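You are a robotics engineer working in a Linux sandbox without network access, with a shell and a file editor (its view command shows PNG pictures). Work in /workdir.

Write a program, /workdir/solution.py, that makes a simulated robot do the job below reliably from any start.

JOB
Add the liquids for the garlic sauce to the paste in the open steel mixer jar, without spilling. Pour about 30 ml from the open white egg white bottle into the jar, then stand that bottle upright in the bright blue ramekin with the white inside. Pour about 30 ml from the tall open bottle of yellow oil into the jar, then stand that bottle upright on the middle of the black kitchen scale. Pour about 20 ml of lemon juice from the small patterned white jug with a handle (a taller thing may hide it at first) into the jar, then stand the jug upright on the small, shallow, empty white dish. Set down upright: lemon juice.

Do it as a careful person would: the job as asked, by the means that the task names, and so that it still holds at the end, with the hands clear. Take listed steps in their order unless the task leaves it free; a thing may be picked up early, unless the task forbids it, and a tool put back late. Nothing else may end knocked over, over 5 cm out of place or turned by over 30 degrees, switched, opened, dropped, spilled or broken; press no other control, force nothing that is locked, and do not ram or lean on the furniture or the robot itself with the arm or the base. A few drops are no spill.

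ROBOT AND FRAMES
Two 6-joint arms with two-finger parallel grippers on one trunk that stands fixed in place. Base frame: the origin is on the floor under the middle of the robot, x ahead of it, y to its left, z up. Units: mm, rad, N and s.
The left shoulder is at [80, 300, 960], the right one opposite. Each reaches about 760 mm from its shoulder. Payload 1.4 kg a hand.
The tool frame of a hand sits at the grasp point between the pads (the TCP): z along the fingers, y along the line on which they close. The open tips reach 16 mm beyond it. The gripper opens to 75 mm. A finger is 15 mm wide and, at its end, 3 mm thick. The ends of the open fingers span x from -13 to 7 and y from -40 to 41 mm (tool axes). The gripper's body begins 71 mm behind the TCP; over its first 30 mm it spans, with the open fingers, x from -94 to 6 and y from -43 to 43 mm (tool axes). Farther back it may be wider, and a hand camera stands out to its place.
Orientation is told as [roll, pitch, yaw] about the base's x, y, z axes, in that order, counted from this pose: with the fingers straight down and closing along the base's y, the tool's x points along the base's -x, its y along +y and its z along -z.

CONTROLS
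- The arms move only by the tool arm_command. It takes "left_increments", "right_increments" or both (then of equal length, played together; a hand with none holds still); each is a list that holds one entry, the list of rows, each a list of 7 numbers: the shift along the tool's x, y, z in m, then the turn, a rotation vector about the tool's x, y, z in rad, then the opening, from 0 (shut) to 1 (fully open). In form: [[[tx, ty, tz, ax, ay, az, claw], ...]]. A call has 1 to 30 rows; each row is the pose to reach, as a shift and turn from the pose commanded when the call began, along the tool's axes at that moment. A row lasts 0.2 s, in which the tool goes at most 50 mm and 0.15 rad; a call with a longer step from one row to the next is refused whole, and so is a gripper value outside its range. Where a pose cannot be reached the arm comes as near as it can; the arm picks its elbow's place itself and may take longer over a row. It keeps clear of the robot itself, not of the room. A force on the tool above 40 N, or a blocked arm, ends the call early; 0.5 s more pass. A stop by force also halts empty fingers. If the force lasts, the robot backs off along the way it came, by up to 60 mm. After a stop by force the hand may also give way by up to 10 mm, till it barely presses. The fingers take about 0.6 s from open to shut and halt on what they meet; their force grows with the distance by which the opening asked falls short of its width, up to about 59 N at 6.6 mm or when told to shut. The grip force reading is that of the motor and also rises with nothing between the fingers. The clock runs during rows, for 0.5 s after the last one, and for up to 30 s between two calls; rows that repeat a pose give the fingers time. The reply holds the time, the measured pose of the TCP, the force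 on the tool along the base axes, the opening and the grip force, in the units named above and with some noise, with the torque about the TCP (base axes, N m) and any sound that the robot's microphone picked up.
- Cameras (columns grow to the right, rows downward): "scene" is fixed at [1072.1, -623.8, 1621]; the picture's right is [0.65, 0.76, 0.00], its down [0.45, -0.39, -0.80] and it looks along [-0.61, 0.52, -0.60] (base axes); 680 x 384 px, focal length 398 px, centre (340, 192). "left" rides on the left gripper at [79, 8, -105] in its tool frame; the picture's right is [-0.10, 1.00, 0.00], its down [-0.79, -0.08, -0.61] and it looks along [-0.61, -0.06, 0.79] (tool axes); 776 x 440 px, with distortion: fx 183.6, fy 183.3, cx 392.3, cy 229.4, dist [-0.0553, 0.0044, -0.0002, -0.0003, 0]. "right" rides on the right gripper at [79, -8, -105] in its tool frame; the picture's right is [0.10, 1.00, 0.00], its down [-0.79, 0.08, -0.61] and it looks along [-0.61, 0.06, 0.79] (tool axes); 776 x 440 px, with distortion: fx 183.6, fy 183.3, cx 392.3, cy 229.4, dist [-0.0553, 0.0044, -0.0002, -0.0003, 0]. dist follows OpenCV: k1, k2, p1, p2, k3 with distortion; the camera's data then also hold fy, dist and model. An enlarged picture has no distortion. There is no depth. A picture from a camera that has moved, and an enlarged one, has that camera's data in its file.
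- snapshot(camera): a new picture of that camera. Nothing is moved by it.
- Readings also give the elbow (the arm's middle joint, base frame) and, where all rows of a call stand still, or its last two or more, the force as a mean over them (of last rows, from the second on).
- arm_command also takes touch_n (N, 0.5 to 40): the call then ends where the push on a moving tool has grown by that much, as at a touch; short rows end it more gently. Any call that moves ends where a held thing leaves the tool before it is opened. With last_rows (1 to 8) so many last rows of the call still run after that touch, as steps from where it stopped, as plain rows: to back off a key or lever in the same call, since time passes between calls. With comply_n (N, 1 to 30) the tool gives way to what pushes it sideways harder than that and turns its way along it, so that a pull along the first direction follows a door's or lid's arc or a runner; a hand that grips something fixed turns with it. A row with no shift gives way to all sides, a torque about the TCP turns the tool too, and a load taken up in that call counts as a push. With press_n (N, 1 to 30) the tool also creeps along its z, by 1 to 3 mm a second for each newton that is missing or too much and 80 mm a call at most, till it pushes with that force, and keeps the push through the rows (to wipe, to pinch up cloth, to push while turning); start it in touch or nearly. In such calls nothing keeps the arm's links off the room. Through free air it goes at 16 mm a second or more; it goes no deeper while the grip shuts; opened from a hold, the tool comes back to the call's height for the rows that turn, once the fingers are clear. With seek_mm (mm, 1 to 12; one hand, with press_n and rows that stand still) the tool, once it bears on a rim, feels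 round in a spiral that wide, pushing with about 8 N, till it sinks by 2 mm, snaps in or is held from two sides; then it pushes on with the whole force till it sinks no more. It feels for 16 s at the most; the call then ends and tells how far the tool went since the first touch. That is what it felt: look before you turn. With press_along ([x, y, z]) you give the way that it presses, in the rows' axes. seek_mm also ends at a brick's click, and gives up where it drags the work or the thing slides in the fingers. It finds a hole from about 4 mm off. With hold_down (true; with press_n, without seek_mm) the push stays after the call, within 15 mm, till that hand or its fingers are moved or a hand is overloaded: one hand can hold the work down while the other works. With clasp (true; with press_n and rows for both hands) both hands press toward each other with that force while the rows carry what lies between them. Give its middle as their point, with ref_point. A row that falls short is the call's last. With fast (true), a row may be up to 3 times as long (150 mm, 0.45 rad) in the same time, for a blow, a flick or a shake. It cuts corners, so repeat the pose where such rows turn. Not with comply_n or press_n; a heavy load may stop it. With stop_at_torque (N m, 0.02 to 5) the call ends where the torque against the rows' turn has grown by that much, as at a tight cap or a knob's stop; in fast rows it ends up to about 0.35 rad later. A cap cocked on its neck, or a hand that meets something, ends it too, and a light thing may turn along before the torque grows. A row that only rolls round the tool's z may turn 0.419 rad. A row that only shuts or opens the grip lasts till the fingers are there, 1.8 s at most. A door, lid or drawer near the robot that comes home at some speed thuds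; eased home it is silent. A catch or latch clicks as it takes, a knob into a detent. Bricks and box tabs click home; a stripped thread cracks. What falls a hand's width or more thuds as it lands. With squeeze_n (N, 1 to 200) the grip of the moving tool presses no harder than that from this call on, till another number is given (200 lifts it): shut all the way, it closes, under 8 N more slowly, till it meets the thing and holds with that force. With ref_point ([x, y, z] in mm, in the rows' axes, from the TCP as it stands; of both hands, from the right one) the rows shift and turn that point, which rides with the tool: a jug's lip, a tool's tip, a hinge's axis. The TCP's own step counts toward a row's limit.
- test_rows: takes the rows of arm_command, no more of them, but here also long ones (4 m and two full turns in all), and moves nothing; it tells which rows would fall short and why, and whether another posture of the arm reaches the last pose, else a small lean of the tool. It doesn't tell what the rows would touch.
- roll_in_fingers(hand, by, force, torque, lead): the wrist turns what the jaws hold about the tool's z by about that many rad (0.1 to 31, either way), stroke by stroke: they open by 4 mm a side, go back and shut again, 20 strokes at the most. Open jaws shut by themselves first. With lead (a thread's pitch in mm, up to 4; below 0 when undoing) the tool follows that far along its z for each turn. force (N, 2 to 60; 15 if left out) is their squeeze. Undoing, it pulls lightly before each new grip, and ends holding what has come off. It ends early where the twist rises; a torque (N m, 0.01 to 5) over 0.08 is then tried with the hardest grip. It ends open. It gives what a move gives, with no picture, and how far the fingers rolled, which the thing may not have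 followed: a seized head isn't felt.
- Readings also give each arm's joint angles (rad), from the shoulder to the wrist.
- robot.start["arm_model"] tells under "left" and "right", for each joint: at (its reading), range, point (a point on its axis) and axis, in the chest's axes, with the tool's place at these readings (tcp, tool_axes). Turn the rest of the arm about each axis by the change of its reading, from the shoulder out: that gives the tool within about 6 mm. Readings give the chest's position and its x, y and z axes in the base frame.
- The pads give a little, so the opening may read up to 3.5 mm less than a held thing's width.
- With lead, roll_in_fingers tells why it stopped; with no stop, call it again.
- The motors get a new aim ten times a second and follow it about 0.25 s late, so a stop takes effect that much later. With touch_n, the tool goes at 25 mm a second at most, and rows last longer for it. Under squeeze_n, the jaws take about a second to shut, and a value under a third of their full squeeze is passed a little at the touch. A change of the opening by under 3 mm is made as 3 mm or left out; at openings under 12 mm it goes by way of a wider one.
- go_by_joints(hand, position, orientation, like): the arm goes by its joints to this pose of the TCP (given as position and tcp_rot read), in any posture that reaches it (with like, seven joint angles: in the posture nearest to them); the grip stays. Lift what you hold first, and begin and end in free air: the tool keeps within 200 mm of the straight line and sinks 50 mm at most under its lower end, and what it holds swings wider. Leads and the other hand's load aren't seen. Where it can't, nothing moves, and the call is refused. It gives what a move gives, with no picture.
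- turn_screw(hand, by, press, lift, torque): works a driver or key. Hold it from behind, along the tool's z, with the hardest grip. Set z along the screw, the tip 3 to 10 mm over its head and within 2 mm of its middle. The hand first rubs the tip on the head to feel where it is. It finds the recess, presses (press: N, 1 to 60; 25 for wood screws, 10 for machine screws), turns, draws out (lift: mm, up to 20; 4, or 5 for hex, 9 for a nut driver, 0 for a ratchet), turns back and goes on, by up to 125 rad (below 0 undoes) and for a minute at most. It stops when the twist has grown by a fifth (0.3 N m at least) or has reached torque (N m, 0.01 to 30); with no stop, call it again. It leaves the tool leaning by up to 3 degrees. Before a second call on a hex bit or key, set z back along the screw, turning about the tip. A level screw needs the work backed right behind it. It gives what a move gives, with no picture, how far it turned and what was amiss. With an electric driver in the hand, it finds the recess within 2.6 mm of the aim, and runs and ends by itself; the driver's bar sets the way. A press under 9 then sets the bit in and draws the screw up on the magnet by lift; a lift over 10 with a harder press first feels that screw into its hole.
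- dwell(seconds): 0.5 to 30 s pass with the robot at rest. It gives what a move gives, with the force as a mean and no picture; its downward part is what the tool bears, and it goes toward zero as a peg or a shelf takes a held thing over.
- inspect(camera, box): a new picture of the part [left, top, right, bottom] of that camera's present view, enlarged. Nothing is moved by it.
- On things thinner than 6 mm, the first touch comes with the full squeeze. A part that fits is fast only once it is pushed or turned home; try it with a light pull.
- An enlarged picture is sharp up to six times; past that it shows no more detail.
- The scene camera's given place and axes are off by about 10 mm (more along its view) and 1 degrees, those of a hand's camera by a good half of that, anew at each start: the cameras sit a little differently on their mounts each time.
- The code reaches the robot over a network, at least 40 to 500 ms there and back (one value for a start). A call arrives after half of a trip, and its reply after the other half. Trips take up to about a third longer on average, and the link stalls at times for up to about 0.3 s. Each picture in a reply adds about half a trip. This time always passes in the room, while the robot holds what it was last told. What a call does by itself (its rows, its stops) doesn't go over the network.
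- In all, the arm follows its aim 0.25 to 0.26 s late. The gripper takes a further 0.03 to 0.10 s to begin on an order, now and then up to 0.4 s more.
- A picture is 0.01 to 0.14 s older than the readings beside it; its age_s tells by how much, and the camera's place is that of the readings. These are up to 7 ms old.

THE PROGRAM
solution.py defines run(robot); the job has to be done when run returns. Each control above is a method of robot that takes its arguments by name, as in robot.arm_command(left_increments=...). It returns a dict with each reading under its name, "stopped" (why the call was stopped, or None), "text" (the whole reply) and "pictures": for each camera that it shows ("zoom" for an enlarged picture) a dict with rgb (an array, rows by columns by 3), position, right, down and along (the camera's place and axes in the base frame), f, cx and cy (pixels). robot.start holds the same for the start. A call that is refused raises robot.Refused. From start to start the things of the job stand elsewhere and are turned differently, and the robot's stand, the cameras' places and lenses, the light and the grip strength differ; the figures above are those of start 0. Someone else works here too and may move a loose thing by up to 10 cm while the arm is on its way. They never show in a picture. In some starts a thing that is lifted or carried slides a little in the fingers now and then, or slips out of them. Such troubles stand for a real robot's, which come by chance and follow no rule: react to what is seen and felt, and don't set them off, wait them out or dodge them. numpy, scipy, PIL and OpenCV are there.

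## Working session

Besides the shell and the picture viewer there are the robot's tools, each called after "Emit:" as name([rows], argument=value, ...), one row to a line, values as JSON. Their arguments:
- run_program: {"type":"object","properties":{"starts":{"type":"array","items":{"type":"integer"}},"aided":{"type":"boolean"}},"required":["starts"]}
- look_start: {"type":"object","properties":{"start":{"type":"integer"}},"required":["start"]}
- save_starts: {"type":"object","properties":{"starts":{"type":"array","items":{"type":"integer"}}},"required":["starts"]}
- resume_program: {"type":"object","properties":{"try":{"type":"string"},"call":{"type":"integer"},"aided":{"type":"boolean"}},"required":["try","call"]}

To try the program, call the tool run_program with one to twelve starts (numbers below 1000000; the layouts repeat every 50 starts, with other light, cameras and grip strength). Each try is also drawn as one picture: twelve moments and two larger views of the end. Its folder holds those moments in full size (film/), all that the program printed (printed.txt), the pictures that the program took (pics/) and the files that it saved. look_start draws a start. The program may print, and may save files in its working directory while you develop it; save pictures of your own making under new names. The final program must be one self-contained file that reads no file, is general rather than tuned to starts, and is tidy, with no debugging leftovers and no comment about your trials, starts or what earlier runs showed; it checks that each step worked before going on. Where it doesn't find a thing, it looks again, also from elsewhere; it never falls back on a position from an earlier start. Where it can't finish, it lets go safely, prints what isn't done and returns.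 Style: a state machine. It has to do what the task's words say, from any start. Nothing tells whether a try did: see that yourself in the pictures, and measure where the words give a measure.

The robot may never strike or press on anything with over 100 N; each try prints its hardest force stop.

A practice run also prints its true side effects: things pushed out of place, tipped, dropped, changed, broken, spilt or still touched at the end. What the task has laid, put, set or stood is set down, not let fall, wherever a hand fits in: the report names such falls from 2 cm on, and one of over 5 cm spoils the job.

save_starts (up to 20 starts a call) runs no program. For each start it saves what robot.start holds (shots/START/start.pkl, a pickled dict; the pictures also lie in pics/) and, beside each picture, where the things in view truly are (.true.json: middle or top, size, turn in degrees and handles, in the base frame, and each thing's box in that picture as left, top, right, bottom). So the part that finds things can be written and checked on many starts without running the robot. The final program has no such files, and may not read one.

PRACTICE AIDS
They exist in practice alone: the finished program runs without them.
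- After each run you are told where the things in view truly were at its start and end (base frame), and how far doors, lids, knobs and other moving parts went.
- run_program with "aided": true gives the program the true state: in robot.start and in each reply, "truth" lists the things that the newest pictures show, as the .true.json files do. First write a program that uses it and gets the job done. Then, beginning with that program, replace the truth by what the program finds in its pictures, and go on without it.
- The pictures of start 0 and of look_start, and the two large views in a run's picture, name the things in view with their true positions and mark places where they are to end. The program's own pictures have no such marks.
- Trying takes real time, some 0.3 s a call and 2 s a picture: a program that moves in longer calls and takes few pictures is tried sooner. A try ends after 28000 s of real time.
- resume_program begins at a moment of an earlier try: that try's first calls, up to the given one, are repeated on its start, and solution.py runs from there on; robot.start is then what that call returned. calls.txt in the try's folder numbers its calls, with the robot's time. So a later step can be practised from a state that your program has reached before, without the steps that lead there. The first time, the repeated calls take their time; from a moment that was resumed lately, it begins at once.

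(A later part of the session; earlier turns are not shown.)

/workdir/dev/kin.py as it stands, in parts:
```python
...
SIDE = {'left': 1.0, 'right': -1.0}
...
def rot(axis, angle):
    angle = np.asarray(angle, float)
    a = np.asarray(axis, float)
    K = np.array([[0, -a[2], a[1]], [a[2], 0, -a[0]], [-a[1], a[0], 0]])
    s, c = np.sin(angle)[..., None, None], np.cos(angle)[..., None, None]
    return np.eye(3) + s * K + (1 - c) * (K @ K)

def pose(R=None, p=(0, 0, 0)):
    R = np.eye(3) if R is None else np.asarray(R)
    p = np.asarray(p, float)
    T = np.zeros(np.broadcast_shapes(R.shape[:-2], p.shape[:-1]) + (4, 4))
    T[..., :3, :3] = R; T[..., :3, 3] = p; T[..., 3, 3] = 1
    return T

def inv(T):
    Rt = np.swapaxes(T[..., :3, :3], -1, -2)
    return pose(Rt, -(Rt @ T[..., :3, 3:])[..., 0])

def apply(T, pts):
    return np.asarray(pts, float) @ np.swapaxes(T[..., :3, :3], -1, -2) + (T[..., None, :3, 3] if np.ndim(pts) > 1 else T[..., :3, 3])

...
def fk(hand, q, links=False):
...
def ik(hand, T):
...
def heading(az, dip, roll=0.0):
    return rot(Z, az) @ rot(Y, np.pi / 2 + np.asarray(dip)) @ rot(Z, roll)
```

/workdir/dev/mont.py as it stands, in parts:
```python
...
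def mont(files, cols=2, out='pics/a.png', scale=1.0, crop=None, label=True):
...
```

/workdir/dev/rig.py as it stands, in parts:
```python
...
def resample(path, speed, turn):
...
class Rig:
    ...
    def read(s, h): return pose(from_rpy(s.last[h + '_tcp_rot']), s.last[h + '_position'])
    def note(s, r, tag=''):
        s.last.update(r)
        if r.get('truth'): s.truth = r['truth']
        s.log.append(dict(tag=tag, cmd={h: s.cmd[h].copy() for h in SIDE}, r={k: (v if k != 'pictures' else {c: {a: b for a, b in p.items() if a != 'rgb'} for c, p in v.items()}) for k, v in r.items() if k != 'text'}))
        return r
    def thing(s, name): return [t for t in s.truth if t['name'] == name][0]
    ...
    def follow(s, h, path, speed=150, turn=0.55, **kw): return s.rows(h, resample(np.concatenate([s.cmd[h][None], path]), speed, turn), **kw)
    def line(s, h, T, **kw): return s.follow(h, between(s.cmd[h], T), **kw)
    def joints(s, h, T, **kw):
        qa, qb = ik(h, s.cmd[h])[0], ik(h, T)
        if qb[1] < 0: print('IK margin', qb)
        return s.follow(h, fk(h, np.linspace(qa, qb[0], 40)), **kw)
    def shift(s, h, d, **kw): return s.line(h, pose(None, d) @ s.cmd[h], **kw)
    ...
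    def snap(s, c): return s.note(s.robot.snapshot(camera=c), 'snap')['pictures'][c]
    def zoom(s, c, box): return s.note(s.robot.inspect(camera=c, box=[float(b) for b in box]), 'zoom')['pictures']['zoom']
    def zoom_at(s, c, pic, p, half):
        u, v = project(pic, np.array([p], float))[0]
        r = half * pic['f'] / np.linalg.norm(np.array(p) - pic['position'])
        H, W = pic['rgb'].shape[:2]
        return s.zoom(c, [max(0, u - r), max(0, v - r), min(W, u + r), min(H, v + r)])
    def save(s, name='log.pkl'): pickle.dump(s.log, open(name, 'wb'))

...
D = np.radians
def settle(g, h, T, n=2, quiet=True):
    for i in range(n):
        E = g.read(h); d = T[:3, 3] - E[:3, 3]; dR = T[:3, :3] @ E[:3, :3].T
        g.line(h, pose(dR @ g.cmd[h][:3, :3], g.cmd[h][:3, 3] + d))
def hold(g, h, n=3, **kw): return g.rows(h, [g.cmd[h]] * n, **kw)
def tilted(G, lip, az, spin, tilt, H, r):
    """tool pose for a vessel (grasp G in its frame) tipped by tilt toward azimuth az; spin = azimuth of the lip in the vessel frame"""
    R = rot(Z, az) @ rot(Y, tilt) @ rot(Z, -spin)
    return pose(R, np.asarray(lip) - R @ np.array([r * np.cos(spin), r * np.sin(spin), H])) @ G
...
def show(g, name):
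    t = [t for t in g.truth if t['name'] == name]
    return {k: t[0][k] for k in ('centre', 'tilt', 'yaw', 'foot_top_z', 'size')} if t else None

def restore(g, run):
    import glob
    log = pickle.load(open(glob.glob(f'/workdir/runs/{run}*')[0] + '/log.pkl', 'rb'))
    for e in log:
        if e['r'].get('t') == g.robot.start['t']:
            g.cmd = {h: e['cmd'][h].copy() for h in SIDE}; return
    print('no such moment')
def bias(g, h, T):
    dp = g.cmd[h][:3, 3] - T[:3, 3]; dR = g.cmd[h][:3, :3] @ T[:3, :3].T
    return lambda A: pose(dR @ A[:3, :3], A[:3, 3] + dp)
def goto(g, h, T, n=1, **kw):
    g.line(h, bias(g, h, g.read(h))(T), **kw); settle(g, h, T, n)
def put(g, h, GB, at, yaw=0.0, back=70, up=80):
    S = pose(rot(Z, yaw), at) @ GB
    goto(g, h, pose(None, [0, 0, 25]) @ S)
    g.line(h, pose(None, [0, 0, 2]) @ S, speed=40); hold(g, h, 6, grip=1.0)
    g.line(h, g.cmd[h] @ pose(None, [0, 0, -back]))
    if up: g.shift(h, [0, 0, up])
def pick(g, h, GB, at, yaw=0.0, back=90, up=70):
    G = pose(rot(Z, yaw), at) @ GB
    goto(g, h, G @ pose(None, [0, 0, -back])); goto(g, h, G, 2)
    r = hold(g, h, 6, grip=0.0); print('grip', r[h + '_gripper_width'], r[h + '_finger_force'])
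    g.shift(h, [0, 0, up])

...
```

```bash
cd /workdir; cat >> dev/rig.py <<'EOF'

def cam_of(h, T):
    s = SIDE[h]
    A = np.array([[-0.10 * s, 1.0, 0.0], [-0.79, -0.08 * s, -0.61], [-0.61, -0.06 * s, 0.79]]); u, _, v = np.linalg.svd(A); A = u @ v
    return T @ pose(A.T, [79, 8 * s, -105])
EOF
python3 - <<'EOF'
import sys; sys.path.insert(0,'dev')
from rig import *
rng=np.random.default_rng(0)
h='left'; J=np.array([670,-20,900.])
q=rng.uniform([-0.2,-0.3,0.5,-1.4,0.2,-1.9],[1.0,1.3,2.2,1.4,2.9,1.9],(1500000,6))
T=fk(h,q); C=cam_of(h,T); c=C[:,:3,3]
d=c[:,:2]-J[:2]; r=np.hypot(*d.T)
ok=(r>70)&(r<190)&(c[:,2]>1120)&(c[:,2]<1280)&(d[:,1]>0.5*r)
q,T,C,c,d,r=q[ok],T[ok],C[ok],c[ok],d[ok],r[ok]
far=np.c_[J[:2]-57*d/r[:,None],np.full(len(r),955)]
P=apply(inv(C),np.zeros(3))+ (inv(C)[:,:3,:3]@far[...,None])[...,0]
x,y=P[:,0]/P[:,2],P[:,1]/P[:,2]
el=np.degrees(np.arctan2(c[:,2]-955,r+57))
pts=np.array([[0,40,16],[0,-40,16],[-94,60,-71],[-94,-60,-71],[6,60,-71],[6,-60,-71],[-44,0,-166]])
W=apply(T,pts)
ok=(P[:,2]>0)&(y>-1.0)&(np.abs(x)<1.6)&((y<-0.35)|((np.abs(x)>1.1)&(y<0.8)))&(el>47)&(W[...,2].min(1)>1110)&(W[...,1].min(1)>20)
print(ok.sum())
dist=np.linalg.norm(far-c,axis=1)
for i in np.where(ok)[0][np.argsort((dist/np.cos(np.radians(el)))[ok])][:8]: print(q[i],c[i],el[i].round(),x[i].round(2),y[i].round(2),T[i,:3,3],T[i,:3,2])
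EOF
```

```text
8
[ 0.198  0.649  1.012 -0.065  1.167  1.568] [ 533.9     65.193 1197.724] 48.0 1.41 -0.87 [ 665.326   70.907 1202.687] [ 0.824 -0.566 -0.023]
[ 0.246  0.745  0.626  0.358  0.607 -1.452] [ 679.484  164.846 1221.67 ] 48.0 -1.12 -0.45 [ 642.593   38.497 1223.911] [ 0.346 -0.934 -0.09 ]
[ 0.152  0.876  0.829 -0.74   0.217 -1.063] [ 711.57   163.893 1224.116] 48.0 -1.21 -0.14 [ 636.527   55.748 1222.299] [ 0.027 -0.992  0.123]
[0.133 0.856 0.549 0.387 0.963 1.686] [ 542.713   98.203 1226.909] 50.0 0.94 -0.6 [ 670.379   86.433 1197.03 ] [ 0.718 -0.672 -0.18 ]
[ 0.201  0.646  0.982 -0.149  0.403 -1.513] [ 682.897  164.705 1236.837] 49.0 -1.18 -0.24 [ 626.64    45.855 1230.532] [ 0.199 -0.979  0.036]
[ 0.228  0.441  1.172  0.05   0.383 -1.677] [ 632.881  155.487 1249.627] 51.0 -1.38 -0.64 [ 571.075   40.007 1236.422] [ 0.154 -0.988 -0.035]
[0.147 0.805 0.633 0.367 1.02  1.856] [ 547.732   91.744 1246.485] 53.0 0.9 -0.45 [ 671.505   85.122 1202.141] [ 0.743 -0.639 -0.198]
[0.171 0.79  0.602 0.414 1.145 1.822] [ 550.262   77.654 1251.887] 55.0 1.0 -0.54 [ 675.035   84.64  1210.499] [ 0.802 -0.558 -0.212]
```

```bash
cd /workdir; cat > solution.py <<'EOF'
import sys, os, time; sys.path.insert(0, '/workdir/dev')
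from rig import *
def run(robot):
    g = Rig(robot); restore(g,'008'); h='right'
    GB=pose(heading(D(0),D(20)),[0,0,85]); lip=[665,-45,1160]
    T=lambda t: tilted(GB,np.array(lip)+[0,-(max(0,70-t))*3,max(0,85-t)*1.5],D(90),D(90),D(t),218,13)
    goto(g,h,T(84),turn=0.1); b=bias(g,h,T(84)); C=lambda t: b(T(t))
    g.joints('left',fk('left',[0.133,0.856,0.549,0.387,0.963,1.686]))
    pl=g.snap('left')
    def look():
        p=g.zoom_at('left',pl,[680,-30,955],70); print(p['f'],p['cx'],p['cy'])
    def tilt():
        B=g.read(h)@inv(GB); return np.degrees(np.arccos(B[2,2])).round(2)
    look()
    for t in (86,87,88):
        g.line(h,C(t),turn=0.1); print(t,g.last['t'],tilt()); look()
    g.note(robot.dwell(seconds=5)); look()
    g.snap('scene')
    g.save()
EOF
python3 -c "
import pickle
for e in pickle.load(open('runs/008_start0/log.pkl','rb'))[8:16]: print(e['tag'],e['r'].get('t'))"
```

```text
move 44.3
move 46.1
move 48.2
move 49.2
move 55.0
move 56.1
snap None
snap None
```

Emit:
resume_program(try="runs/008_start0", call=36, aided=true)

```text
start 0: the program ran to its end; ended at 74 s after 14 calls; force stops 0; side effects: oil bottle tipped; oil bottle is still touched; picture: runs/011_start0/film.png
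truly, at the start (base frame, mm): egg white bottle middle [506.0, 76.0, 969.0], turned -94.0 degrees; steel mixer jar middle [654.0, -20.0, 986.0], turned -180.0 degrees; ramekin middle [509.0, 238.0, 923.0], turned 171.0 degrees; oil bottle middle [620.0, -162.0, 1009.0], turned 151.0 degrees; kitchen scale pan top [598.0, -350.0, 918.0], turned -90.0 degrees; lemon juice jug middle [730.0, -225.0, 940.0], turned -90.0 degrees; dip dish middle [494.0, -175.0, 913.0], turned -171.0 degrees; kitchen scale tare button middle [494.0, -405.0, 919.0], slid to -0.0 (shut 0.0, open 2.0); kitchen scale middle [580.0, -350.0, 909.0], turned -90.0 degrees; egg white bottle cap middle [550.0, 350.0, 908.0], turned -90.0 degrees; lid clip middle [510.0, 591.0, 918.0], turned to 0.0 degrees (shut 0.0, open 95.0); top drawer middle [689.0, -58.0, 779.0], slid to 0.0 (shut 0.0, open 475.0); lid clip middle [636.0, 534.0, 918.0], turned to 0.0 degrees (shut 0.0, open 95.0); salt pot middle [750.0, -515.0, 920.0], turned -90.0 degrees; domed lid middle [590.0, 600.0, 950.0], turned -90.0 degrees; small feed cap middle [590.0, 600.0, 1004.0], turned -90.0 degrees
truly, at the end (base frame, mm): steel mixer jar middle [654.0, -20.0, 986.0], turned 180.0 degrees; ramekin middle [509.0, 238.0, 923.0], turned 171.0 degrees; oil bottle middle [671.0, -137.0, 1159.0], turned -179.0 degrees; kitchen scale pan top [598.0, -350.0, 918.0], turned -90.0 degrees; lemon juice jug middle [730.0, -225.0, 940.0], turned -90.0 degrees; dip dish middle [494.0, -175.0, 913.0], turned -171.0 degrees; overload reset button middle [795.0, 89.0, 1032.0], slid to -0.0 (shut 0.0, open 3.0); drive coupler middle [850.0, 150.0, 1075.0], turned to -0.0 degrees (shut 0.0, open 360.0); speed dial middle [762.0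, 103.0, 970.0], turned to 0.0 degrees (shut 0.0, open 120.0); whipping rotor middle [670.0, -20.0, 941.0], turned to -0.0 degrees (shut 0.0, open 360.0); mixer grinder middle [850.0, 150.0, 998.0], turned -90.0 degrees; kitchen scale middle [580.0, -350.0, 909.0], turned -90.0 degrees; floral mug middle [911.0, -305.0, 940.0], turned -70.0 degrees; brown kitchen towel middle [886.0, 186.0, 966.0], its own corners [[1042.0, 72.0, 903.0], [740.0, 302.0, 903.0], [759.0, 128.0, 1031.0], [846.0, 44.0, 1002.0]], 40% lying open; blue dot plastic beaker middle [1011.0, -185.0, 1041.0], turned -90.0 degrees; wire drying rack middle [992.0, -268.0, 949.0], turned -120.0 degrees
truly, parts that move: kitchen scale tare button slides from 0 (shut) to 2 (open) mm: -0 at the start, -0 to -0 on the way, -0 at the end; lid clip turns from 0 (shut) to 95 (open) degrees: 0 at the start, 0 to 0 on the way, 0 at the end; top drawer slides from 0 (shut) to 475 (open) mm: 0 at the start, 0 to 0 on the way, 0 at the end; lid clip turns from 0 (shut) to 95 (open) degrees: 0 at the start, 0 to 0 on the way, 0 at the end; speed dial turns from 0 (shut) to 120 (open) degrees: 0 at the start, 0 to 0 on the way, 0 at the end; drive coupler turns from 0 (shut) to 360 (open) degrees: -0 at the start, -0 to -0 on the way, -0 at the end; overload reset button slides from 0 (shut) to 3 (open) mm: -0 at the start, -0 to -0 on the way, -0 at the end; whipping rotor turns from 0 (shut) to 360 (open) degrees: -0 at the start, -0 to -0 on the way, -0 at the end
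no such moment
883.4 -604.2 696.9
86 65.8 85.92
883.4 -604.2 696.9
87 66.9 86.75
883.4 -604.2 696.9
88 68.1 87.81
883.4 -604.2 696.9
883.4 -604.2 696.9
```

```bash
cd /workdir; python3 dev/mont.py 011 37-80 2 0.9
```

```text
(no output)
```

View /workdir/pics/a.png

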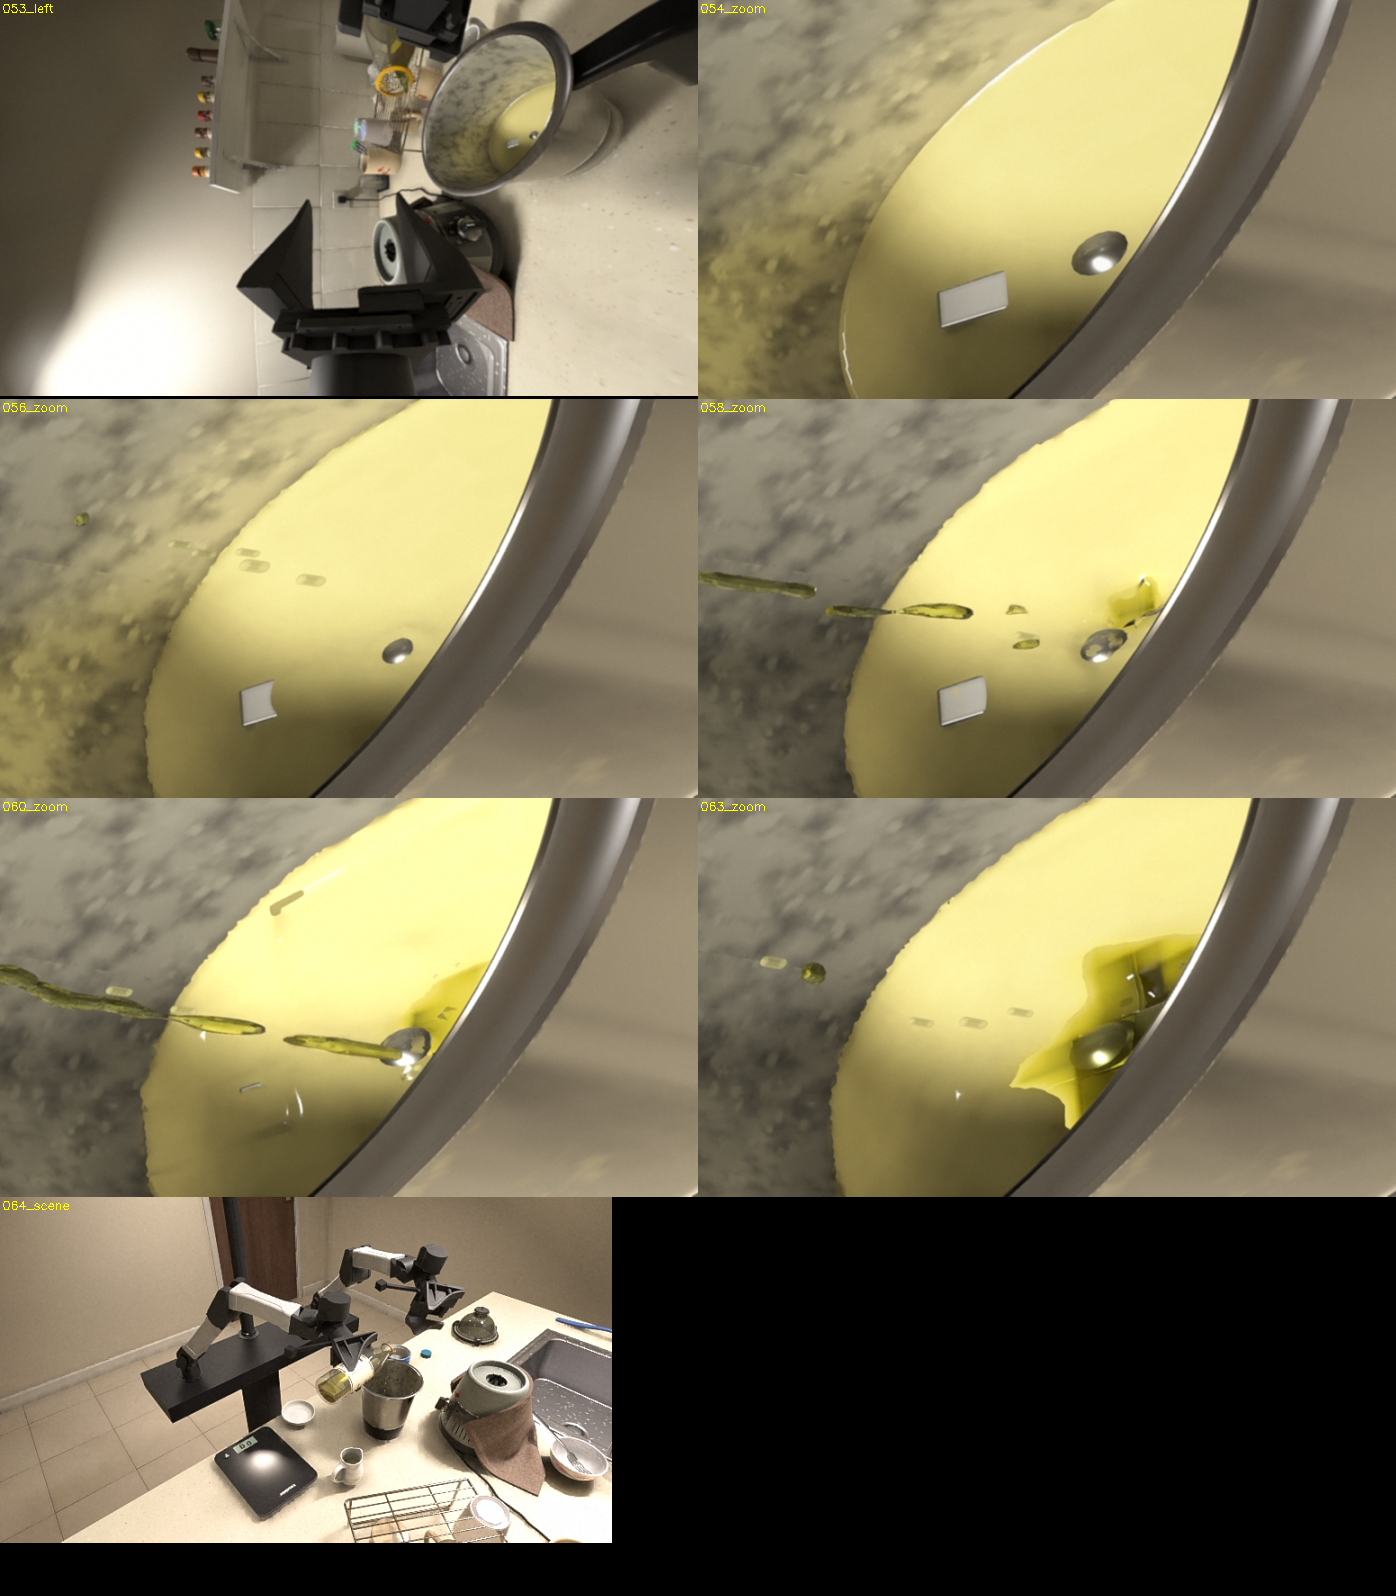

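```bash
cd /workdir; sed -i "s/if e\['r'\].get('t') == g.robot.start\['t'\]:/if abs(e['r'].get('t', -9) - g.robot.start['t']) < 0.25:/" dev/rig.py; tail -4 runs/011*/calls.txt; cat > solution.py <<'EOF'
import sys, os, time; sys.path.insert(0, '/workdir/dev')
from rig import *
def run(robot):
    print(robot.start['t'])
    g = Rig(robot); restore(g,'011'); h='right'
    GB=pose(heading(D(0),D(20)),[0,0,85]); lip=[665,-45,1160]
    T=lambda t: tilted(GB,np.array(lip)+[0,-(max(0,70-t))*3,max(0,85-t)*1.5],D(90),D(90),D(t),218,13)
    b=bias(g,h,T(88)); C=lambda t: b(T(t))
    pl=g.snap('left')
    def look():
        p=g.zoom_at('left',pl,[680,-30,955],70)
    g.line(h,C(84),turn=0.1); look()
    for s in (1,2,4,10):
        g.note(robot.dwell(seconds=s)); look()
    g.follow(h,[C(t) for t in np.linspace(84,0,20)],turn=0.4); look()
    put(g,h,GB,[615,-350,918]); look()
    g.zoom('scene',[235,250,355,360])
    g.save()
EOF
```

```text
47 68.2 s inspect
48 73.8 s dwell
49 73.9 s inspect
50 74.1 s snapshot
```

Emit:
resume_program(try="runs/011_start0", call=48, aided=true)

```text
start 0: the program ran to its end; ended at 112 s after 21 calls; force stops 0; side effects: none; picture: runs/012_start0/film.png
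truly, at the start (base frame, mm): egg white bottle middle [506.0, 76.0, 969.0], turned -94.0 degrees; steel mixer jar middle [654.0, -20.0, 986.0], turned -180.0 degrees; ramekin middle [509.0, 238.0, 923.0], turned 171.0 degrees; oil bottle middle [620.0, -162.0, 1009.0], turned 151.0 degrees; kitchen scale pan top [598.0, -350.0, 918.0], turned -90.0 degrees; lemon juice jug middle [730.0, -225.0, 940.0], turned -90.0 degrees; dip dish middle [494.0, -175.0, 913.0], turned -171.0 degrees; kitchen scale tare button middle [494.0, -405.0, 919.0], slid to -0.0 (shut 0.0, open 2.0); kitchen scale middle [580.0, -350.0, 909.0], turned -90.0 degrees; egg white bottle cap middle [550.0, 350.0, 908.0], turned -90.0 degrees; lid clip middle [510.0, 591.0, 918.0], turned to 0.0 degrees (shut 0.0, open 95.0); top drawer middle [689.0, -58.0, 779.0], slid to 0.0 (shut 0.0, open 475.0); lid clip middle [636.0, 534.0, 918.0], turned to 0.0 degrees (shut 0.0, open 95.0); salt pot middle [750.0, -515.0, 920.0], turned -90.0 degrees; domed lid middle [590.0, 600.0, 950.0], turned -90.0 degrees; small feed cap middle [590.0, 600.0, 1004.0], turned -90.0 degrees
truly, at the end (base frame, mm): egg white bottle middle [506.0, 76.0, 969.0], turned -94.0 degrees; steel mixer jar middle [654.0, -20.0, 986.0], turned 180.0 degrees; ramekin middle [509.0, 238.0, 923.0], turned 171.0 degrees; oil bottle middle [606.0, -336.0, 1027.0], turned 140.0 degrees; kitchen scale pan top [598.0, -350.0, 918.0], turned -90.0 degrees; lemon juice jug middle [730.0, -225.0, 940.0], turned -90.0 degrees; dip dish middle [494.0, -175.0, 913.0], turned -171.0 degrees; kitchen scale middle [580.0, -350.0, 909.0], turned -90.0 degrees; kitchen scale tare button middle [494.0, -405.0, 919.0], slid to -0.0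 (shut 0.0, open 2.0); overload reset button middle [795.0, 89.0, 1032.0], slid to -0.0 (shut 0.0, open 3.0); drive coupler middle [850.0, 150.0, 1075.0], turned to -0.0 degrees (shut 0.0, open 360.0); speed dial middle [762.0, 103.0, 970.0], turned to 0.0 degrees (shut 0.0, open 120.0); whipping rotor middle [670.0, -20.0, 941.0], turned to -0.0 degrees (shut 0.0, open 360.0); mixer grinder middle [850.0, 150.0, 998.0], turned -90.0 degrees; salt pot middle [750.0, -515.0, 920.0], turned -90.0 degrees; brown kitchen towel middle [886.0, 186.0, 966.0], its own corners [[1042.0, 72.0, 903.0], [740.0, 302.0, 903.0], [759.0, 128.0, 1031.0], [846.0, 44.0, 1002.0]], 40% lying open
truly, parts that move: kitchen scale tare button slides from 0 (shut) to 2 (open) mm: -0 at the start, -0 to -0 on the way, -0 at the end; lid clip turns from 0 (shut) to 95 (open) degrees: 0 at the start, 0 to 0 on the way, 0 at the end; top drawer slides from 0 (shut) to 475 (open) mm: 0 at the start, 0 to 0 on the way, 0 at the end; lid clip turns from 0 (shut) to 95 (open) degrees: 0 at the start, 0 to 0 on the way, 0 at the end; speed dial turns from 0 (shut) to 120 (open) degrees: 0 at the start, 0 to 0 on the way, 0 at the end; drive coupler turns from 0 (shut) to 360 (open) degrees: -0 at the start, -0 to -0 on the way, -0 at the end; overload reset button slides from 0 (shut) to 3 (open) mm: -0 at the start, -0 to -0 on the way, -0 at the end; whipping rotor turns from 0 (shut) to 360 (open) degrees: -0 at the start, -0 to -0 on the way, -0 at the end
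73.8
```

```bash
cd /workdir; python3 - <<'EOF'
import sys,glob,cv2; sys.path.insert(0,'dev')
from mont import mont
f=sorted(glob.glob('runs/012*/pics/*zoom.png'))
f=['runs/011_start0/pics/054_zoom.png']+f
mont(f,3,scale=0.66)
EOF
```

```text
(no output)
```

View /workdir/pics/a.png

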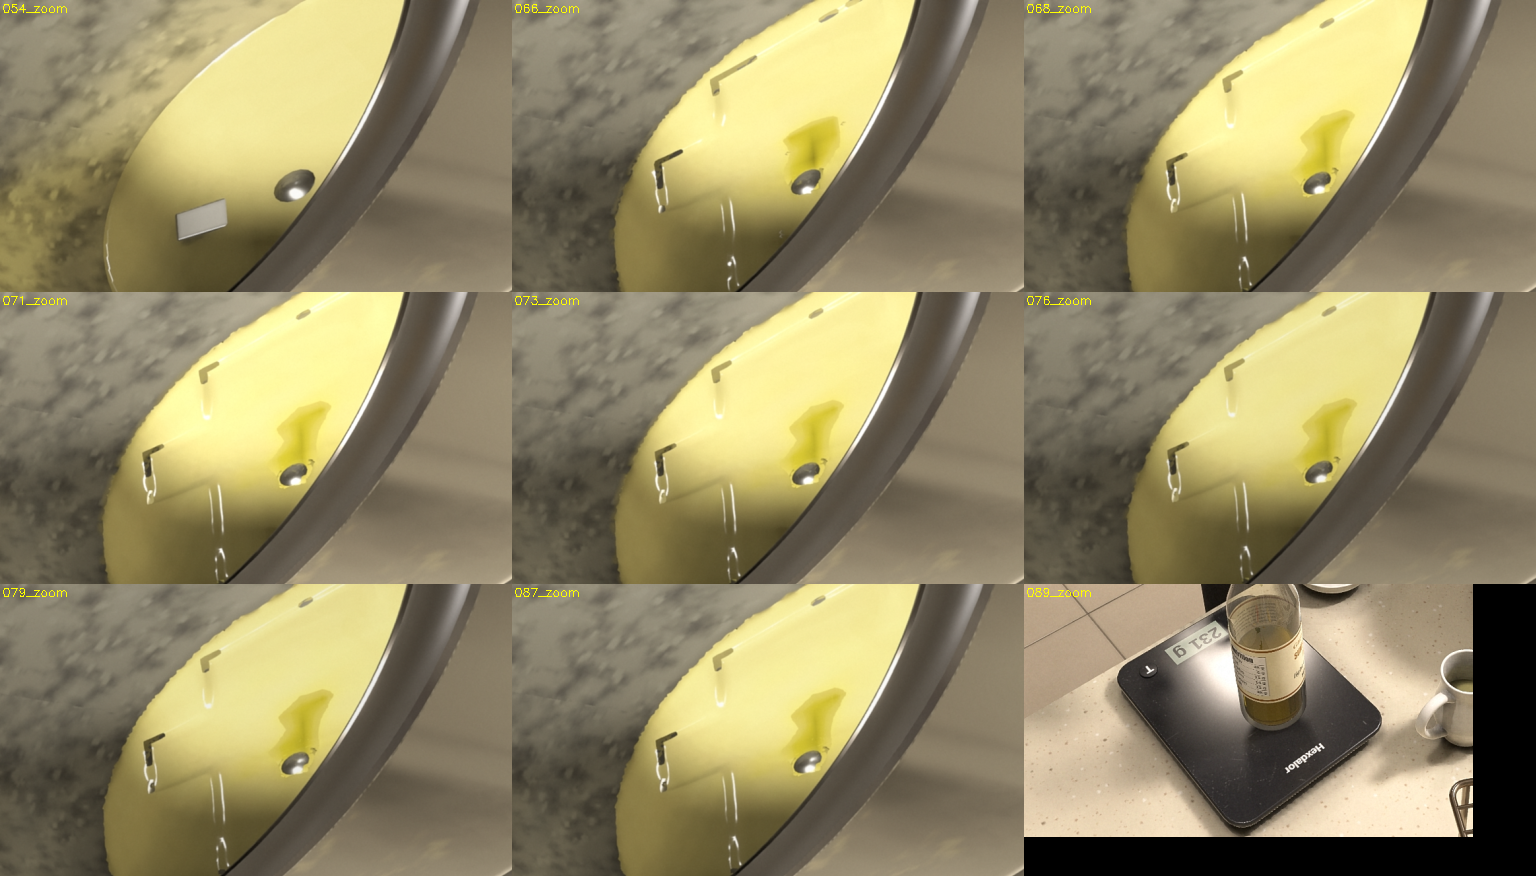

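```bash
cd /workdir; cat > solution.py <<'EOF'
import sys, os, time; sys.path.insert(0, '/workdir/dev')
from rig import *
def run(robot):
    t0=time.time()
    g = Rig(robot); h='right'; sc=g.snap('scene')
    oil = np.array(g.thing('oil bottle')['centre'])
    GB=pose(heading(D(0),D(20)),[0,0,100]); G=pose(None,[oil[0],oil[1],918])@GB
    settle(g,h,G,1); hold(g,h,6,grip=0.0); g.shift(h,[0,0,70])
    put(g,h,GB,[560,-540,900],D(-20),up=120)
    GB=pose(heading(D(0),D(25)),[0,0,58])
    g.joints('left',pose(heading(0.3,D(30)),[400,400,1150]))
    g.joints(h,pose(rot(Z,D(40)),[440,20,1030])@GB)
    pick(g,h,GB,[506,76,900],D(40),up=150); print(show(g,'egg white bottle'))
    g.joints(h,pose(rot(Z,D(0)),[460,-300,1020])@GB)
    put(g,h,GB,[615,-350,918]); g.zoom('scene',[235,250,355,360])
    e=g.thing('egg white bottle')['centre']
    pick(g,h,GB,[e[0],e[1],918],up=100)
    lip=[665,-40,1150]
    T=lambda t: tilted(GB,np.array(lip)+[0,-(max(0,50-t))*3,max(0,60-t)*1.0],D(90),D(90),D(t),138,13)
    g.joints('left',fk('left',[0.25,0.65,0.75,0.35,0.9,0.9]))
    goto(g,h,T(0)); b=bias(g,h,T(0)); g.follow(h,[b(T(t)) for t in np.linspace(0,55,20)],turn=0.3); settle(g,h,T(55),1)
    b=bias(g,h,T(55)); pl=g.snap('left'); print(time.time()-t0)
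    def tilt():
        B=g.read(h)@inv(GB); return np.degrees(np.arccos(B[2,2])).round(2)
    for t in range(58,86,3):
        g.line(h,b(T(t)),turn=0.1); g.note(robot.dwell(seconds=1)); g.zoom_at('left',pl,[665,-40,1125],60); print(t,g.last['t'],tilt(),show(g,'egg white bottle')['tilt'],time.time()-t0)
    g.save()
EOF
```

```text
(no output)
```

Emit:
resume_program(try="runs/006_start0", call=22, aided=true)

```text
start 0: the program ran to its end; ended at 143 s after 70 calls; force stops 0; side effects: egg white bottle tipped; jar was pushed out of place; egg white bottle is still touched; picture: runs/013_start0/film.png
truly, at the start (base frame, mm): egg white bottle middle [506.0, 76.0, 969.0], turned -94.0 degrees; steel mixer jar middle [654.0, -20.0, 986.0], turned -180.0 degrees; ramekin middle [509.0, 238.0, 923.0], turned 171.0 degrees; oil bottle middle [620.0, -162.0, 1009.0], turned 151.0 degrees; kitchen scale pan top [598.0, -350.0, 918.0], turned -90.0 degrees; lemon juice jug middle [730.0, -225.0, 940.0], turned -90.0 degrees; dip dish middle [494.0, -175.0, 913.0], turned -171.0 degrees; kitchen scale tare button middle [494.0, -405.0, 919.0], slid to -0.0 (shut 0.0, open 2.0); kitchen scale middle [580.0, -350.0, 909.0], turned -90.0 degrees; egg white bottle cap middle [550.0, 350.0, 908.0], turned -90.0 degrees; lid clip middle [510.0, 591.0, 918.0], turned to 0.0 degrees (shut 0.0, open 95.0); top drawer middle [689.0, -58.0, 779.0], slid to 0.0 (shut 0.0, open 475.0); lid clip middle [636.0, 534.0, 918.0], turned to 0.0 degrees (shut 0.0, open 95.0); salt pot middle [750.0, -515.0, 920.0], turned -90.0 degrees; domed lid middle [590.0, 600.0, 950.0], turned -90.0 degrees; small feed cap middle [590.0, 600.0, 1004.0], turned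 -90.0 degrees
truly, at the end (base frame, mm): egg white bottle middle [675.0, -162.0, 1121.0], turned -110.0 degrees; steel mixer jar middle [701.0, -101.0, 986.0], turned -89.0 degrees; ramekin middle [509.0, 238.0, 923.0], turned 171.0 degrees; oil bottle middle [560.0, -527.0, 1009.0], turned 110.0 degrees; kitchen scale pan top [598.0, -350.0, 918.0], turned -90.0 degrees; lemon juice jug middle [731.0, -225.0, 940.0], turned -91.0 degrees; dip dish middle [494.0, -175.0, 913.0], turned -171.0 degrees; overload reset button middle [795.0, 89.0, 1032.0], slid to -0.0 (shut 0.0, open 3.0); kitchen scale middle [580.0, -350.0, 909.0], turned -90.0 degrees; speed dial middle [762.0, 103.0, 970.0], turned to 0.0 degrees (shut 0.0, open 120.0); floral mug middle [911.0, -305.0, 940.0], turned -70.0 degrees; drive coupler middle [850.0, 150.0, 1075.0], turned to -0.0 degrees (shut 0.0, open 360.0); blue dot plastic beaker middle [1011.0, -185.0, 1041.0], turned -90.0 degrees; wire drying rack middle [992.0, -268.0, 949.0], turned -120.0 degrees; kitchen scale tare button middle [494.0, -405.0, 919.0], slid to -0.0 (shut 0.0, open 2.0); mixer grinder middle [850.0, 150.0, 998.0], turned -90.0 degrees
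truly, parts that move: kitchen scale tare button slides from 0 (shut) to 2 (open) mm: -0 at the start, -0 to -0 on the way, -0 at the end; lid clip turns from 0 (shut) to 95 (open) degrees: 0 at the start, 0 to 0 on the way, 0 at the end; top drawer slides from 0 (shut) to 475 (open) mm: 0 at the start, 0 to 0 on the way, 0 at the end; lid clip turns from 0 (shut) to 95 (open) degrees: 0 at the start, 0 to 0 on the way, 0 at the end; lid clip turns from 0 (shut) to 95 (open) degrees: 0 at the start, 0 to 0 on the way, 0 at the end; speed dial turns from 0 (shut) to 120 (open) degrees: 0 at the start, 0 to 0 on the way, 0 at the end; drive coupler turns from 0 (shut) to 360 (open) degrees: -0 at the start, -0 to -0 on the way, -0 at the end; second drawer slides from 0 (shut) to 475 (open) mm: 0 at the start, 0 to 0 on the way, 0 at the end
grip 55.4 57.7
STOPPED stopped in row 7 (right hand): the held thing left the tool; the commanded pose is now the measured one
{'centre': [504.0, 63.0, 969.0], 'tilt': 0, 'yaw': -100.0, 'foot_top_z': [900.0, 1038.0], 'size': [56.0, 56.0, 138.0]}
grip 53.3 59.2
222.302104473114
58 110.7 41.08 40 238.32061743736267
61 114.2 43.8 42 252.89195466041565
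64 117.8 46.19 45 265.2990462779999
67 121.3 48.8 47 282.0069885253906
70 124.8 51.77 50 299.506875038147
73 128.4 54.45 53 316.46513199806213
76 131.9 57.75 56 331.30152916908264
79 135.4 60.99 59 346.16561675071716
82 139.0 63.9 62 361.58412075042725
85 142.5 66.6 65 374.9547746181488
```

```bash
cd /workdir; python3 - <<'EOF'
import sys,glob,cv2; sys.path.insert(0,'dev')
from mont import mont
f=sorted(glob.glob('runs/013*/film/*.png'))[1:7]; print(cv2.imread(f[0]).shape)
g=sorted(glob.glob('runs/013*/pics/*.png'))
mont(f+g[1:4]+g[-9::3],3,scale=0.66)
import pickle
for e in pickle.load(open('runs/013_start0/log.pkl','rb')):
    r=e['r']
    if 't' in r and r['t']<105:
        T={t['name']:t for t in r['truth']}
        print(r['t'],r['right_position'],r['right_gripper_width'],T['egg white bottle']['centre'],T['egg white bottle']['tilt'],T['steel mixer jar']['centre'],T['steel mixer jar']['yaw'])
EOF
```

```text
(400, 640, 3)
30.8 [609.9, -349.1, 1021.1] 75.0 [506.0, 76.0, 969.0] 0 [654.0, -20.0, 986.0] -180.0
33.0 [610.6, -348.7, 1021.8] 59.4 [506.0, 76.0, 969.0] 0 [654.0, -20.0, 986.0] -180.0
34.8 [606.0, -347.9, 1053.5] 59.4 [506.0, 76.0, 969.0] 0 [654.0, -20.0, 986.0] -180.0
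37.4 [559.6, -532.5, 1039.2] 59.4 [506.0, 76.0, 969.0] 0 [654.0, -20.0, 986.0] -180.0
38.4 [559.2, -541.0, 1025.7] 59.4 [506.0, 76.0, 969.0] 0 [654.0, -20.0, 986.0] -180.0
40.8 [559.4, -539.2, 1004.5] 59.4 [506.0, 76.0, 969.0] 0 [654.0, -20.0, 986.0] -180.0
42.8 [559.3, -539.3, 1004.5] 74.5 [506.0, 76.0, 969.0] 0 [654.0, -20.0, 986.0] -180.0
44.6 [502.9, -517.9, 1021.9] 74.5 [506.0, 76.0, 969.0] 0 [654.0, -20.0, 986.0] -180.0
46.8 [499.2, -517.2, 1139.5] 74.5 [506.0, 76.0, 969.0] 0 [654.0, -20.0, 986.0] -180.0
49.4 [499.2, -517.2, 1139.9] 74.5 [506.0, 76.0, 969.0] 0 [654.0, -20.0, 986.0] -180.0
54.6 [443.8, 18.8, 1091.1] 74.5 [506.0, 76.0, 969.0] 0 [654.0, -20.0, 986.0] -180.0
56.6 [445.2, 24.4, 999.3] 74.5 [506.0, 76.0, 969.0] 0 [654.0, -20.0, 986.0] -180.0
57.6 [444.2, 23.7, 996.2] 74.5 [506.0, 76.0, 969.0] 0 [654.0, -20.0, 986.0] -180.0
59.4 [503.9, 73.7, 956.0] 74.5 [512.0, 78.0, 969.0] 0 [654.0, -20.0, 986.0] -180.0
60.3 [507.1, 76.2, 957.4] 74.5 [512.0, 78.0, 969.0] 0 [654.0, -20.0, 986.0] -180.0
61.3 [506.8, 76.5, 957.6] 74.5 [512.0, 78.0, 969.0] 0 [654.0, -20.0, 986.0] -180.0
63.3 [506.1, 77.8, 958.0] 55.4 [516.0, 72.0, 969.0] 1 [654.0, -20.0, 986.0] -180.0
65.8 [507.1, 77.6, 1076.3] 0.0 [504.0, 63.0, 969.0] 0 [654.0, -20.0, 986.0] -180.0
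69.9 [461.1, -298.4, 1078.0] 0.0 [504.0, 63.0, 969.0] 0 [654.0, -20.0, 986.0] -180.0
72.2 [610.1, -348.1, 1002.5] 0.0 [504.0, 63.0, 969.0] 0 [654.0, -20.0, 986.0] -180.0
73.2 [616.2, -351.2, 1002.7] 0.0 [504.0, 63.0, 969.0] 0 [654.0, -20.0, 986.0] -180.0
75.0 [615.6, -349.7, 986.2] 0.0 [504.0, 63.0, 969.0] 0 [654.0, -20.0, 986.0] -180.0
77.5 [615.5, -349.3, 985.3] 75.0 [504.0, 63.0, 969.0] 0 [654.0, -20.0, 986.0] -180.0
79.2 [554.5, -349.2, 1006.9] 75.0 [504.0, 63.0, 969.0] 0 [654.0, -20.0, 986.0] -180.0
81.0 [553.2, -349.0, 1078.7] 75.0 [504.0, 63.0, 969.0] 0 [654.0, -20.0, 986.0] -180.0
85.4 [421.9, 59.8, 1024.9] 75.0 [504.0, 63.0, 969.0] 0 [654.0, -20.0, 986.0] -180.0
86.4 [421.6, 62.8, 1013.7] 75.0 [504.0, 63.0, 969.0] 0 [654.0, -20.0, 986.0] -180.0
88.3 [500.4, 64.6, 978.3] 75.0 [504.0, 63.0, 969.0] 0 [654.0, -20.0, 986.0] -180.0
89.3 [505.3, 64.0, 978.5] 75.0 [504.0, 63.0, 969.0] 0 [654.0, -20.0, 986.0] -180.0
90.3 [505.0, 64.5, 976.3] 75.0 [504.0, 63.0, 969.0] 0 [654.0, -20.0, 986.0] -180.0
92.3 [505.2, 65.2, 976.5] 53.3 [504.0, 57.0, 969.0] 0 [654.0, -20.0, 986.0] -180.0
94.3 [502.2, 60.7, 1061.4] 53.3 [500.0, 54.0, 1054.0] 2 [654.0, -20.0, 986.0] -180.0
98.5 [502.2, 60.8, 1061.4] 53.3 [500.0, 54.0, 1054.0] 2 [654.0, -20.0, 986.0] -180.0
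101.9 [661.1, -198.5, 1120.2] 53.3 [656.0, -198.0, 1111.0] 6 [698.0, -99.0, 986.0] -95.0
102.9 [667.1, -201.0, 1123.9] 53.3 [662.0, -201.0, 1113.0] 4 [700.0, -100.0, 986.0] -92.0
```

View /workdir/pics/a.png

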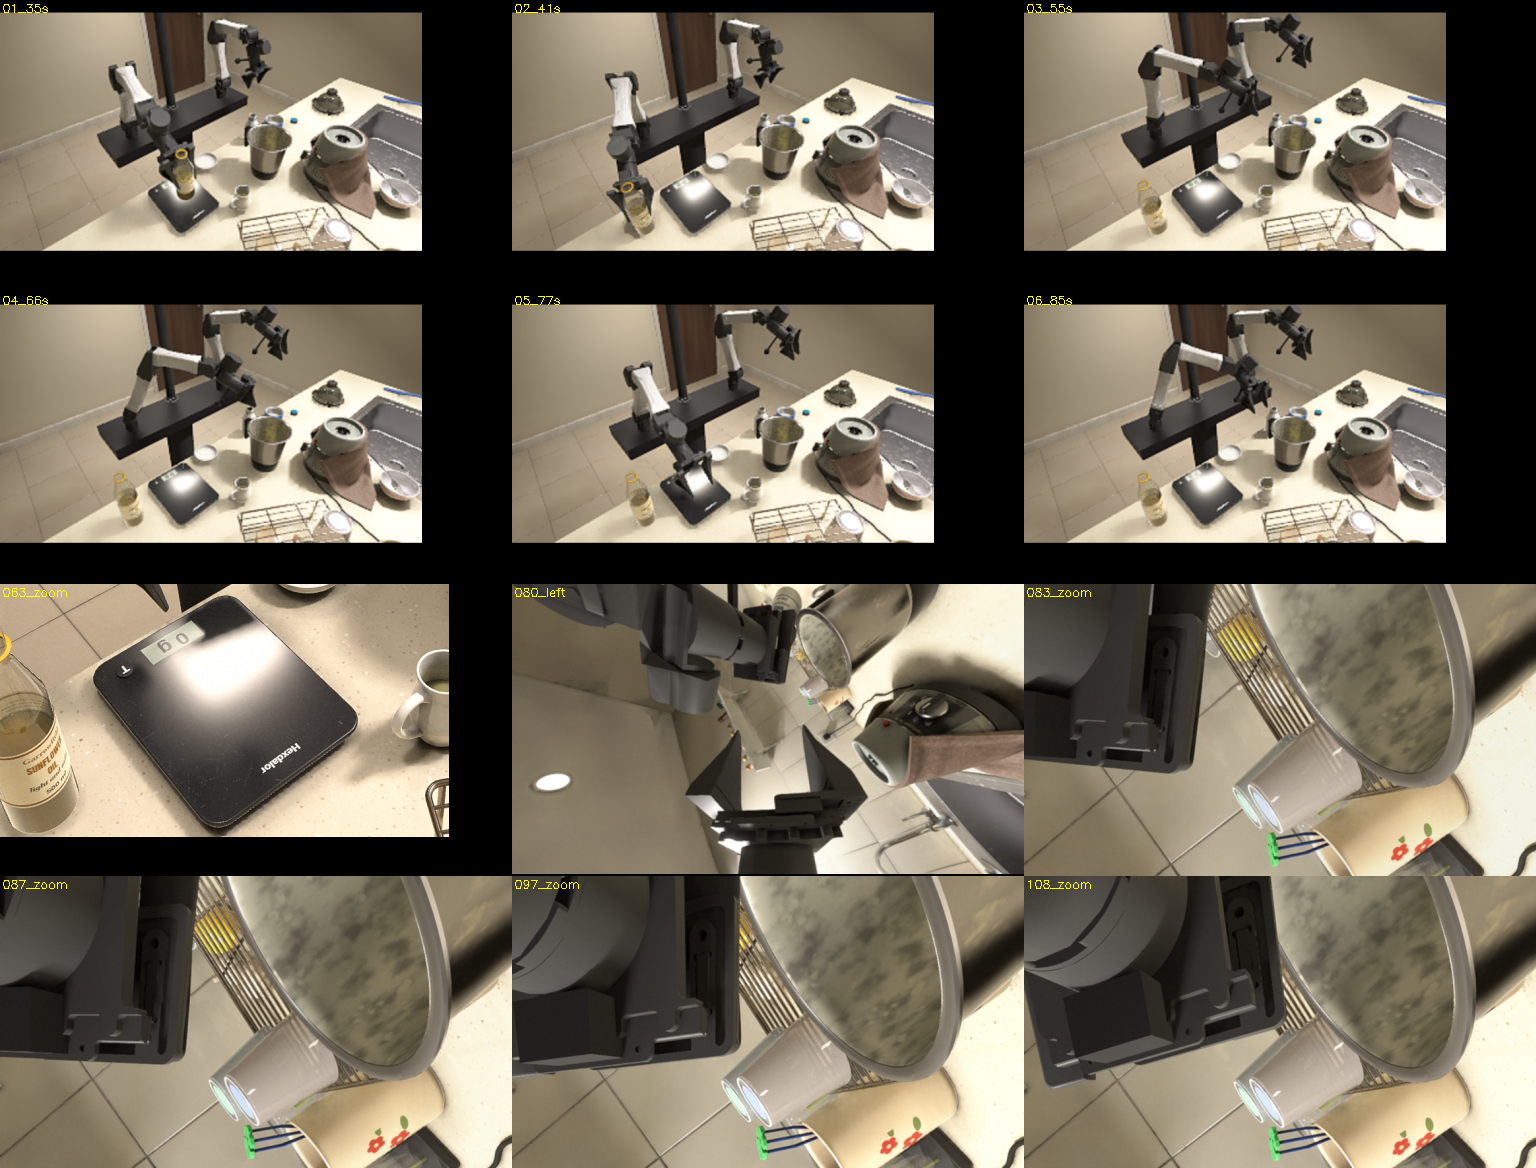

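```bash
cd /workdir
cat > solution.py <<'EOF'
import sys, os, time; sys.path.insert(0, '/workdir/dev')
from rig import *
def both(g, goal, speed=200, turn=0.6):
    Q={h:np.linspace(ik(h,g.cmd[h])[0],ik(h,goal[h])[0],40) for h in SIDE}
    n=max(len(resample(fk(h,Q[h]),speed,turn)) for h in SIDE)+1
    u=np.arange(1,n+1)/n; u=0.5*u+0.5*(3*u*u-2*u**3)
    P={h:fk(h,Q[h][0]+u[:,None]*(Q[h][-1]-Q[h][0])) for h in SIDE}
    for k in range(0,n,30):
        kw={}
        for h in SIDE:
            rel=inv(g.cmd[h])@P[h][k:k+30]
            kw[h+'_increments']=[np.c_[rel[:,:3,3]/1000,Rot.from_matrix(rel[:,:3,:3]).as_rotvec(),np.ones(len(rel))].tolist()]
            g.cmd[h]=P[h][k:k+30][-1]
        g.note(g.robot.arm_command(**kw),'move')
def run(robot):
    t0=time.time(); print('began',time.strftime('%X'))
    g = Rig(robot)
    both(g,{h:pose(heading(0,D(70)),[min(g.cmd[h][0,3],330),g.cmd[h][1,3],1080]) for h in SIDE})
    plan=[(360,300,1150,-10,50,0),(350,380,1130,-30,40,0),(400,230,1170,-20,20,0),(400,250,1190,-15,15,85),(400,250,1190,-15,15,-85),(400,200,1180,5,35,45),(330,330,1060,-25,25,0)]
    for k,(x,y,z,az,dip,roll) in enumerate(plan):
        goal={h:pose(heading(D(az)*s,D(dip),D(roll)*s),[x,y*s,z]) for h,s in SIDE.items()}
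        assert all(ik(h,goal[h])[1]>0 for h in SIDE),(k,ik('left',goal['left']))
        both(g,goal)
        for h in SIDE:
            g.snap(h)
            if k==0: g.zoom(h,[200,0,580,215])
            if k==2: g.zoom(h,[230,170,550,350])
        if k==0:
            sc=g.snap('scene')
            for p in ([540,220,950],[560,-20,980],[560,-230,950]): g.zoom_at('scene',sc,p,190)
    g.save(); print(time.time()-t0,time.strftime('%X'))
EOF
python3 -c "
import sys; sys.path.insert(0,'dev')
from rig import *
for (x,y,z,az,dip,roll) in [(330,300,1080,0,70,0),(360,300,1150,-10,50,0),(350,380,1130,-30,40,0),(400,230,1170,-20,20,0),(400,250,1190,-15,15,85),(400,250,1190,-15,15,-85),(400,200,1180,5,35,45),(330,330,1060,-25,25,0)]:
    print(ik('left',pose(heading(D(az),D(dip),D(roll)),[x,y,z])))
"
```

```text
(array([-0.   , -0.088,  1.5  ,  1.381,  1.571, -0.   ]), np.float64(0.15547315161593533))
(array([-0.056, -0.176,  1.384,  1.249,  1.424, -0.178]), np.float64(0.2868367058026071))
(array([-0.566, -0.147,  1.488,  1.297,  0.824, -0.888]), np.float64(0.23924434623570656))
(array([ 0.104, -0.447,  1.867,  0.51 ,  1.341, -0.085]), np.float64(1.0260286159914525))
(array([ 0.285, -0.602,  2.097,  0.338,  1.593, -1.478]), np.float64(0.5813561610433344))
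(array([-0.169, -0.53 ,  2.06 ,  0.327,  1.155,  1.365]), np.float64(0.6939555839543805))
(array([ 0.561, -0.106,  1.388,  1.01 ,  2.088, -0.375]), np.float64(0.5264094815460076))
(array([-0.519, -0.619,  2.264,  0.606,  0.737, -0.539]), np.float64(0.7023580924322064))
```

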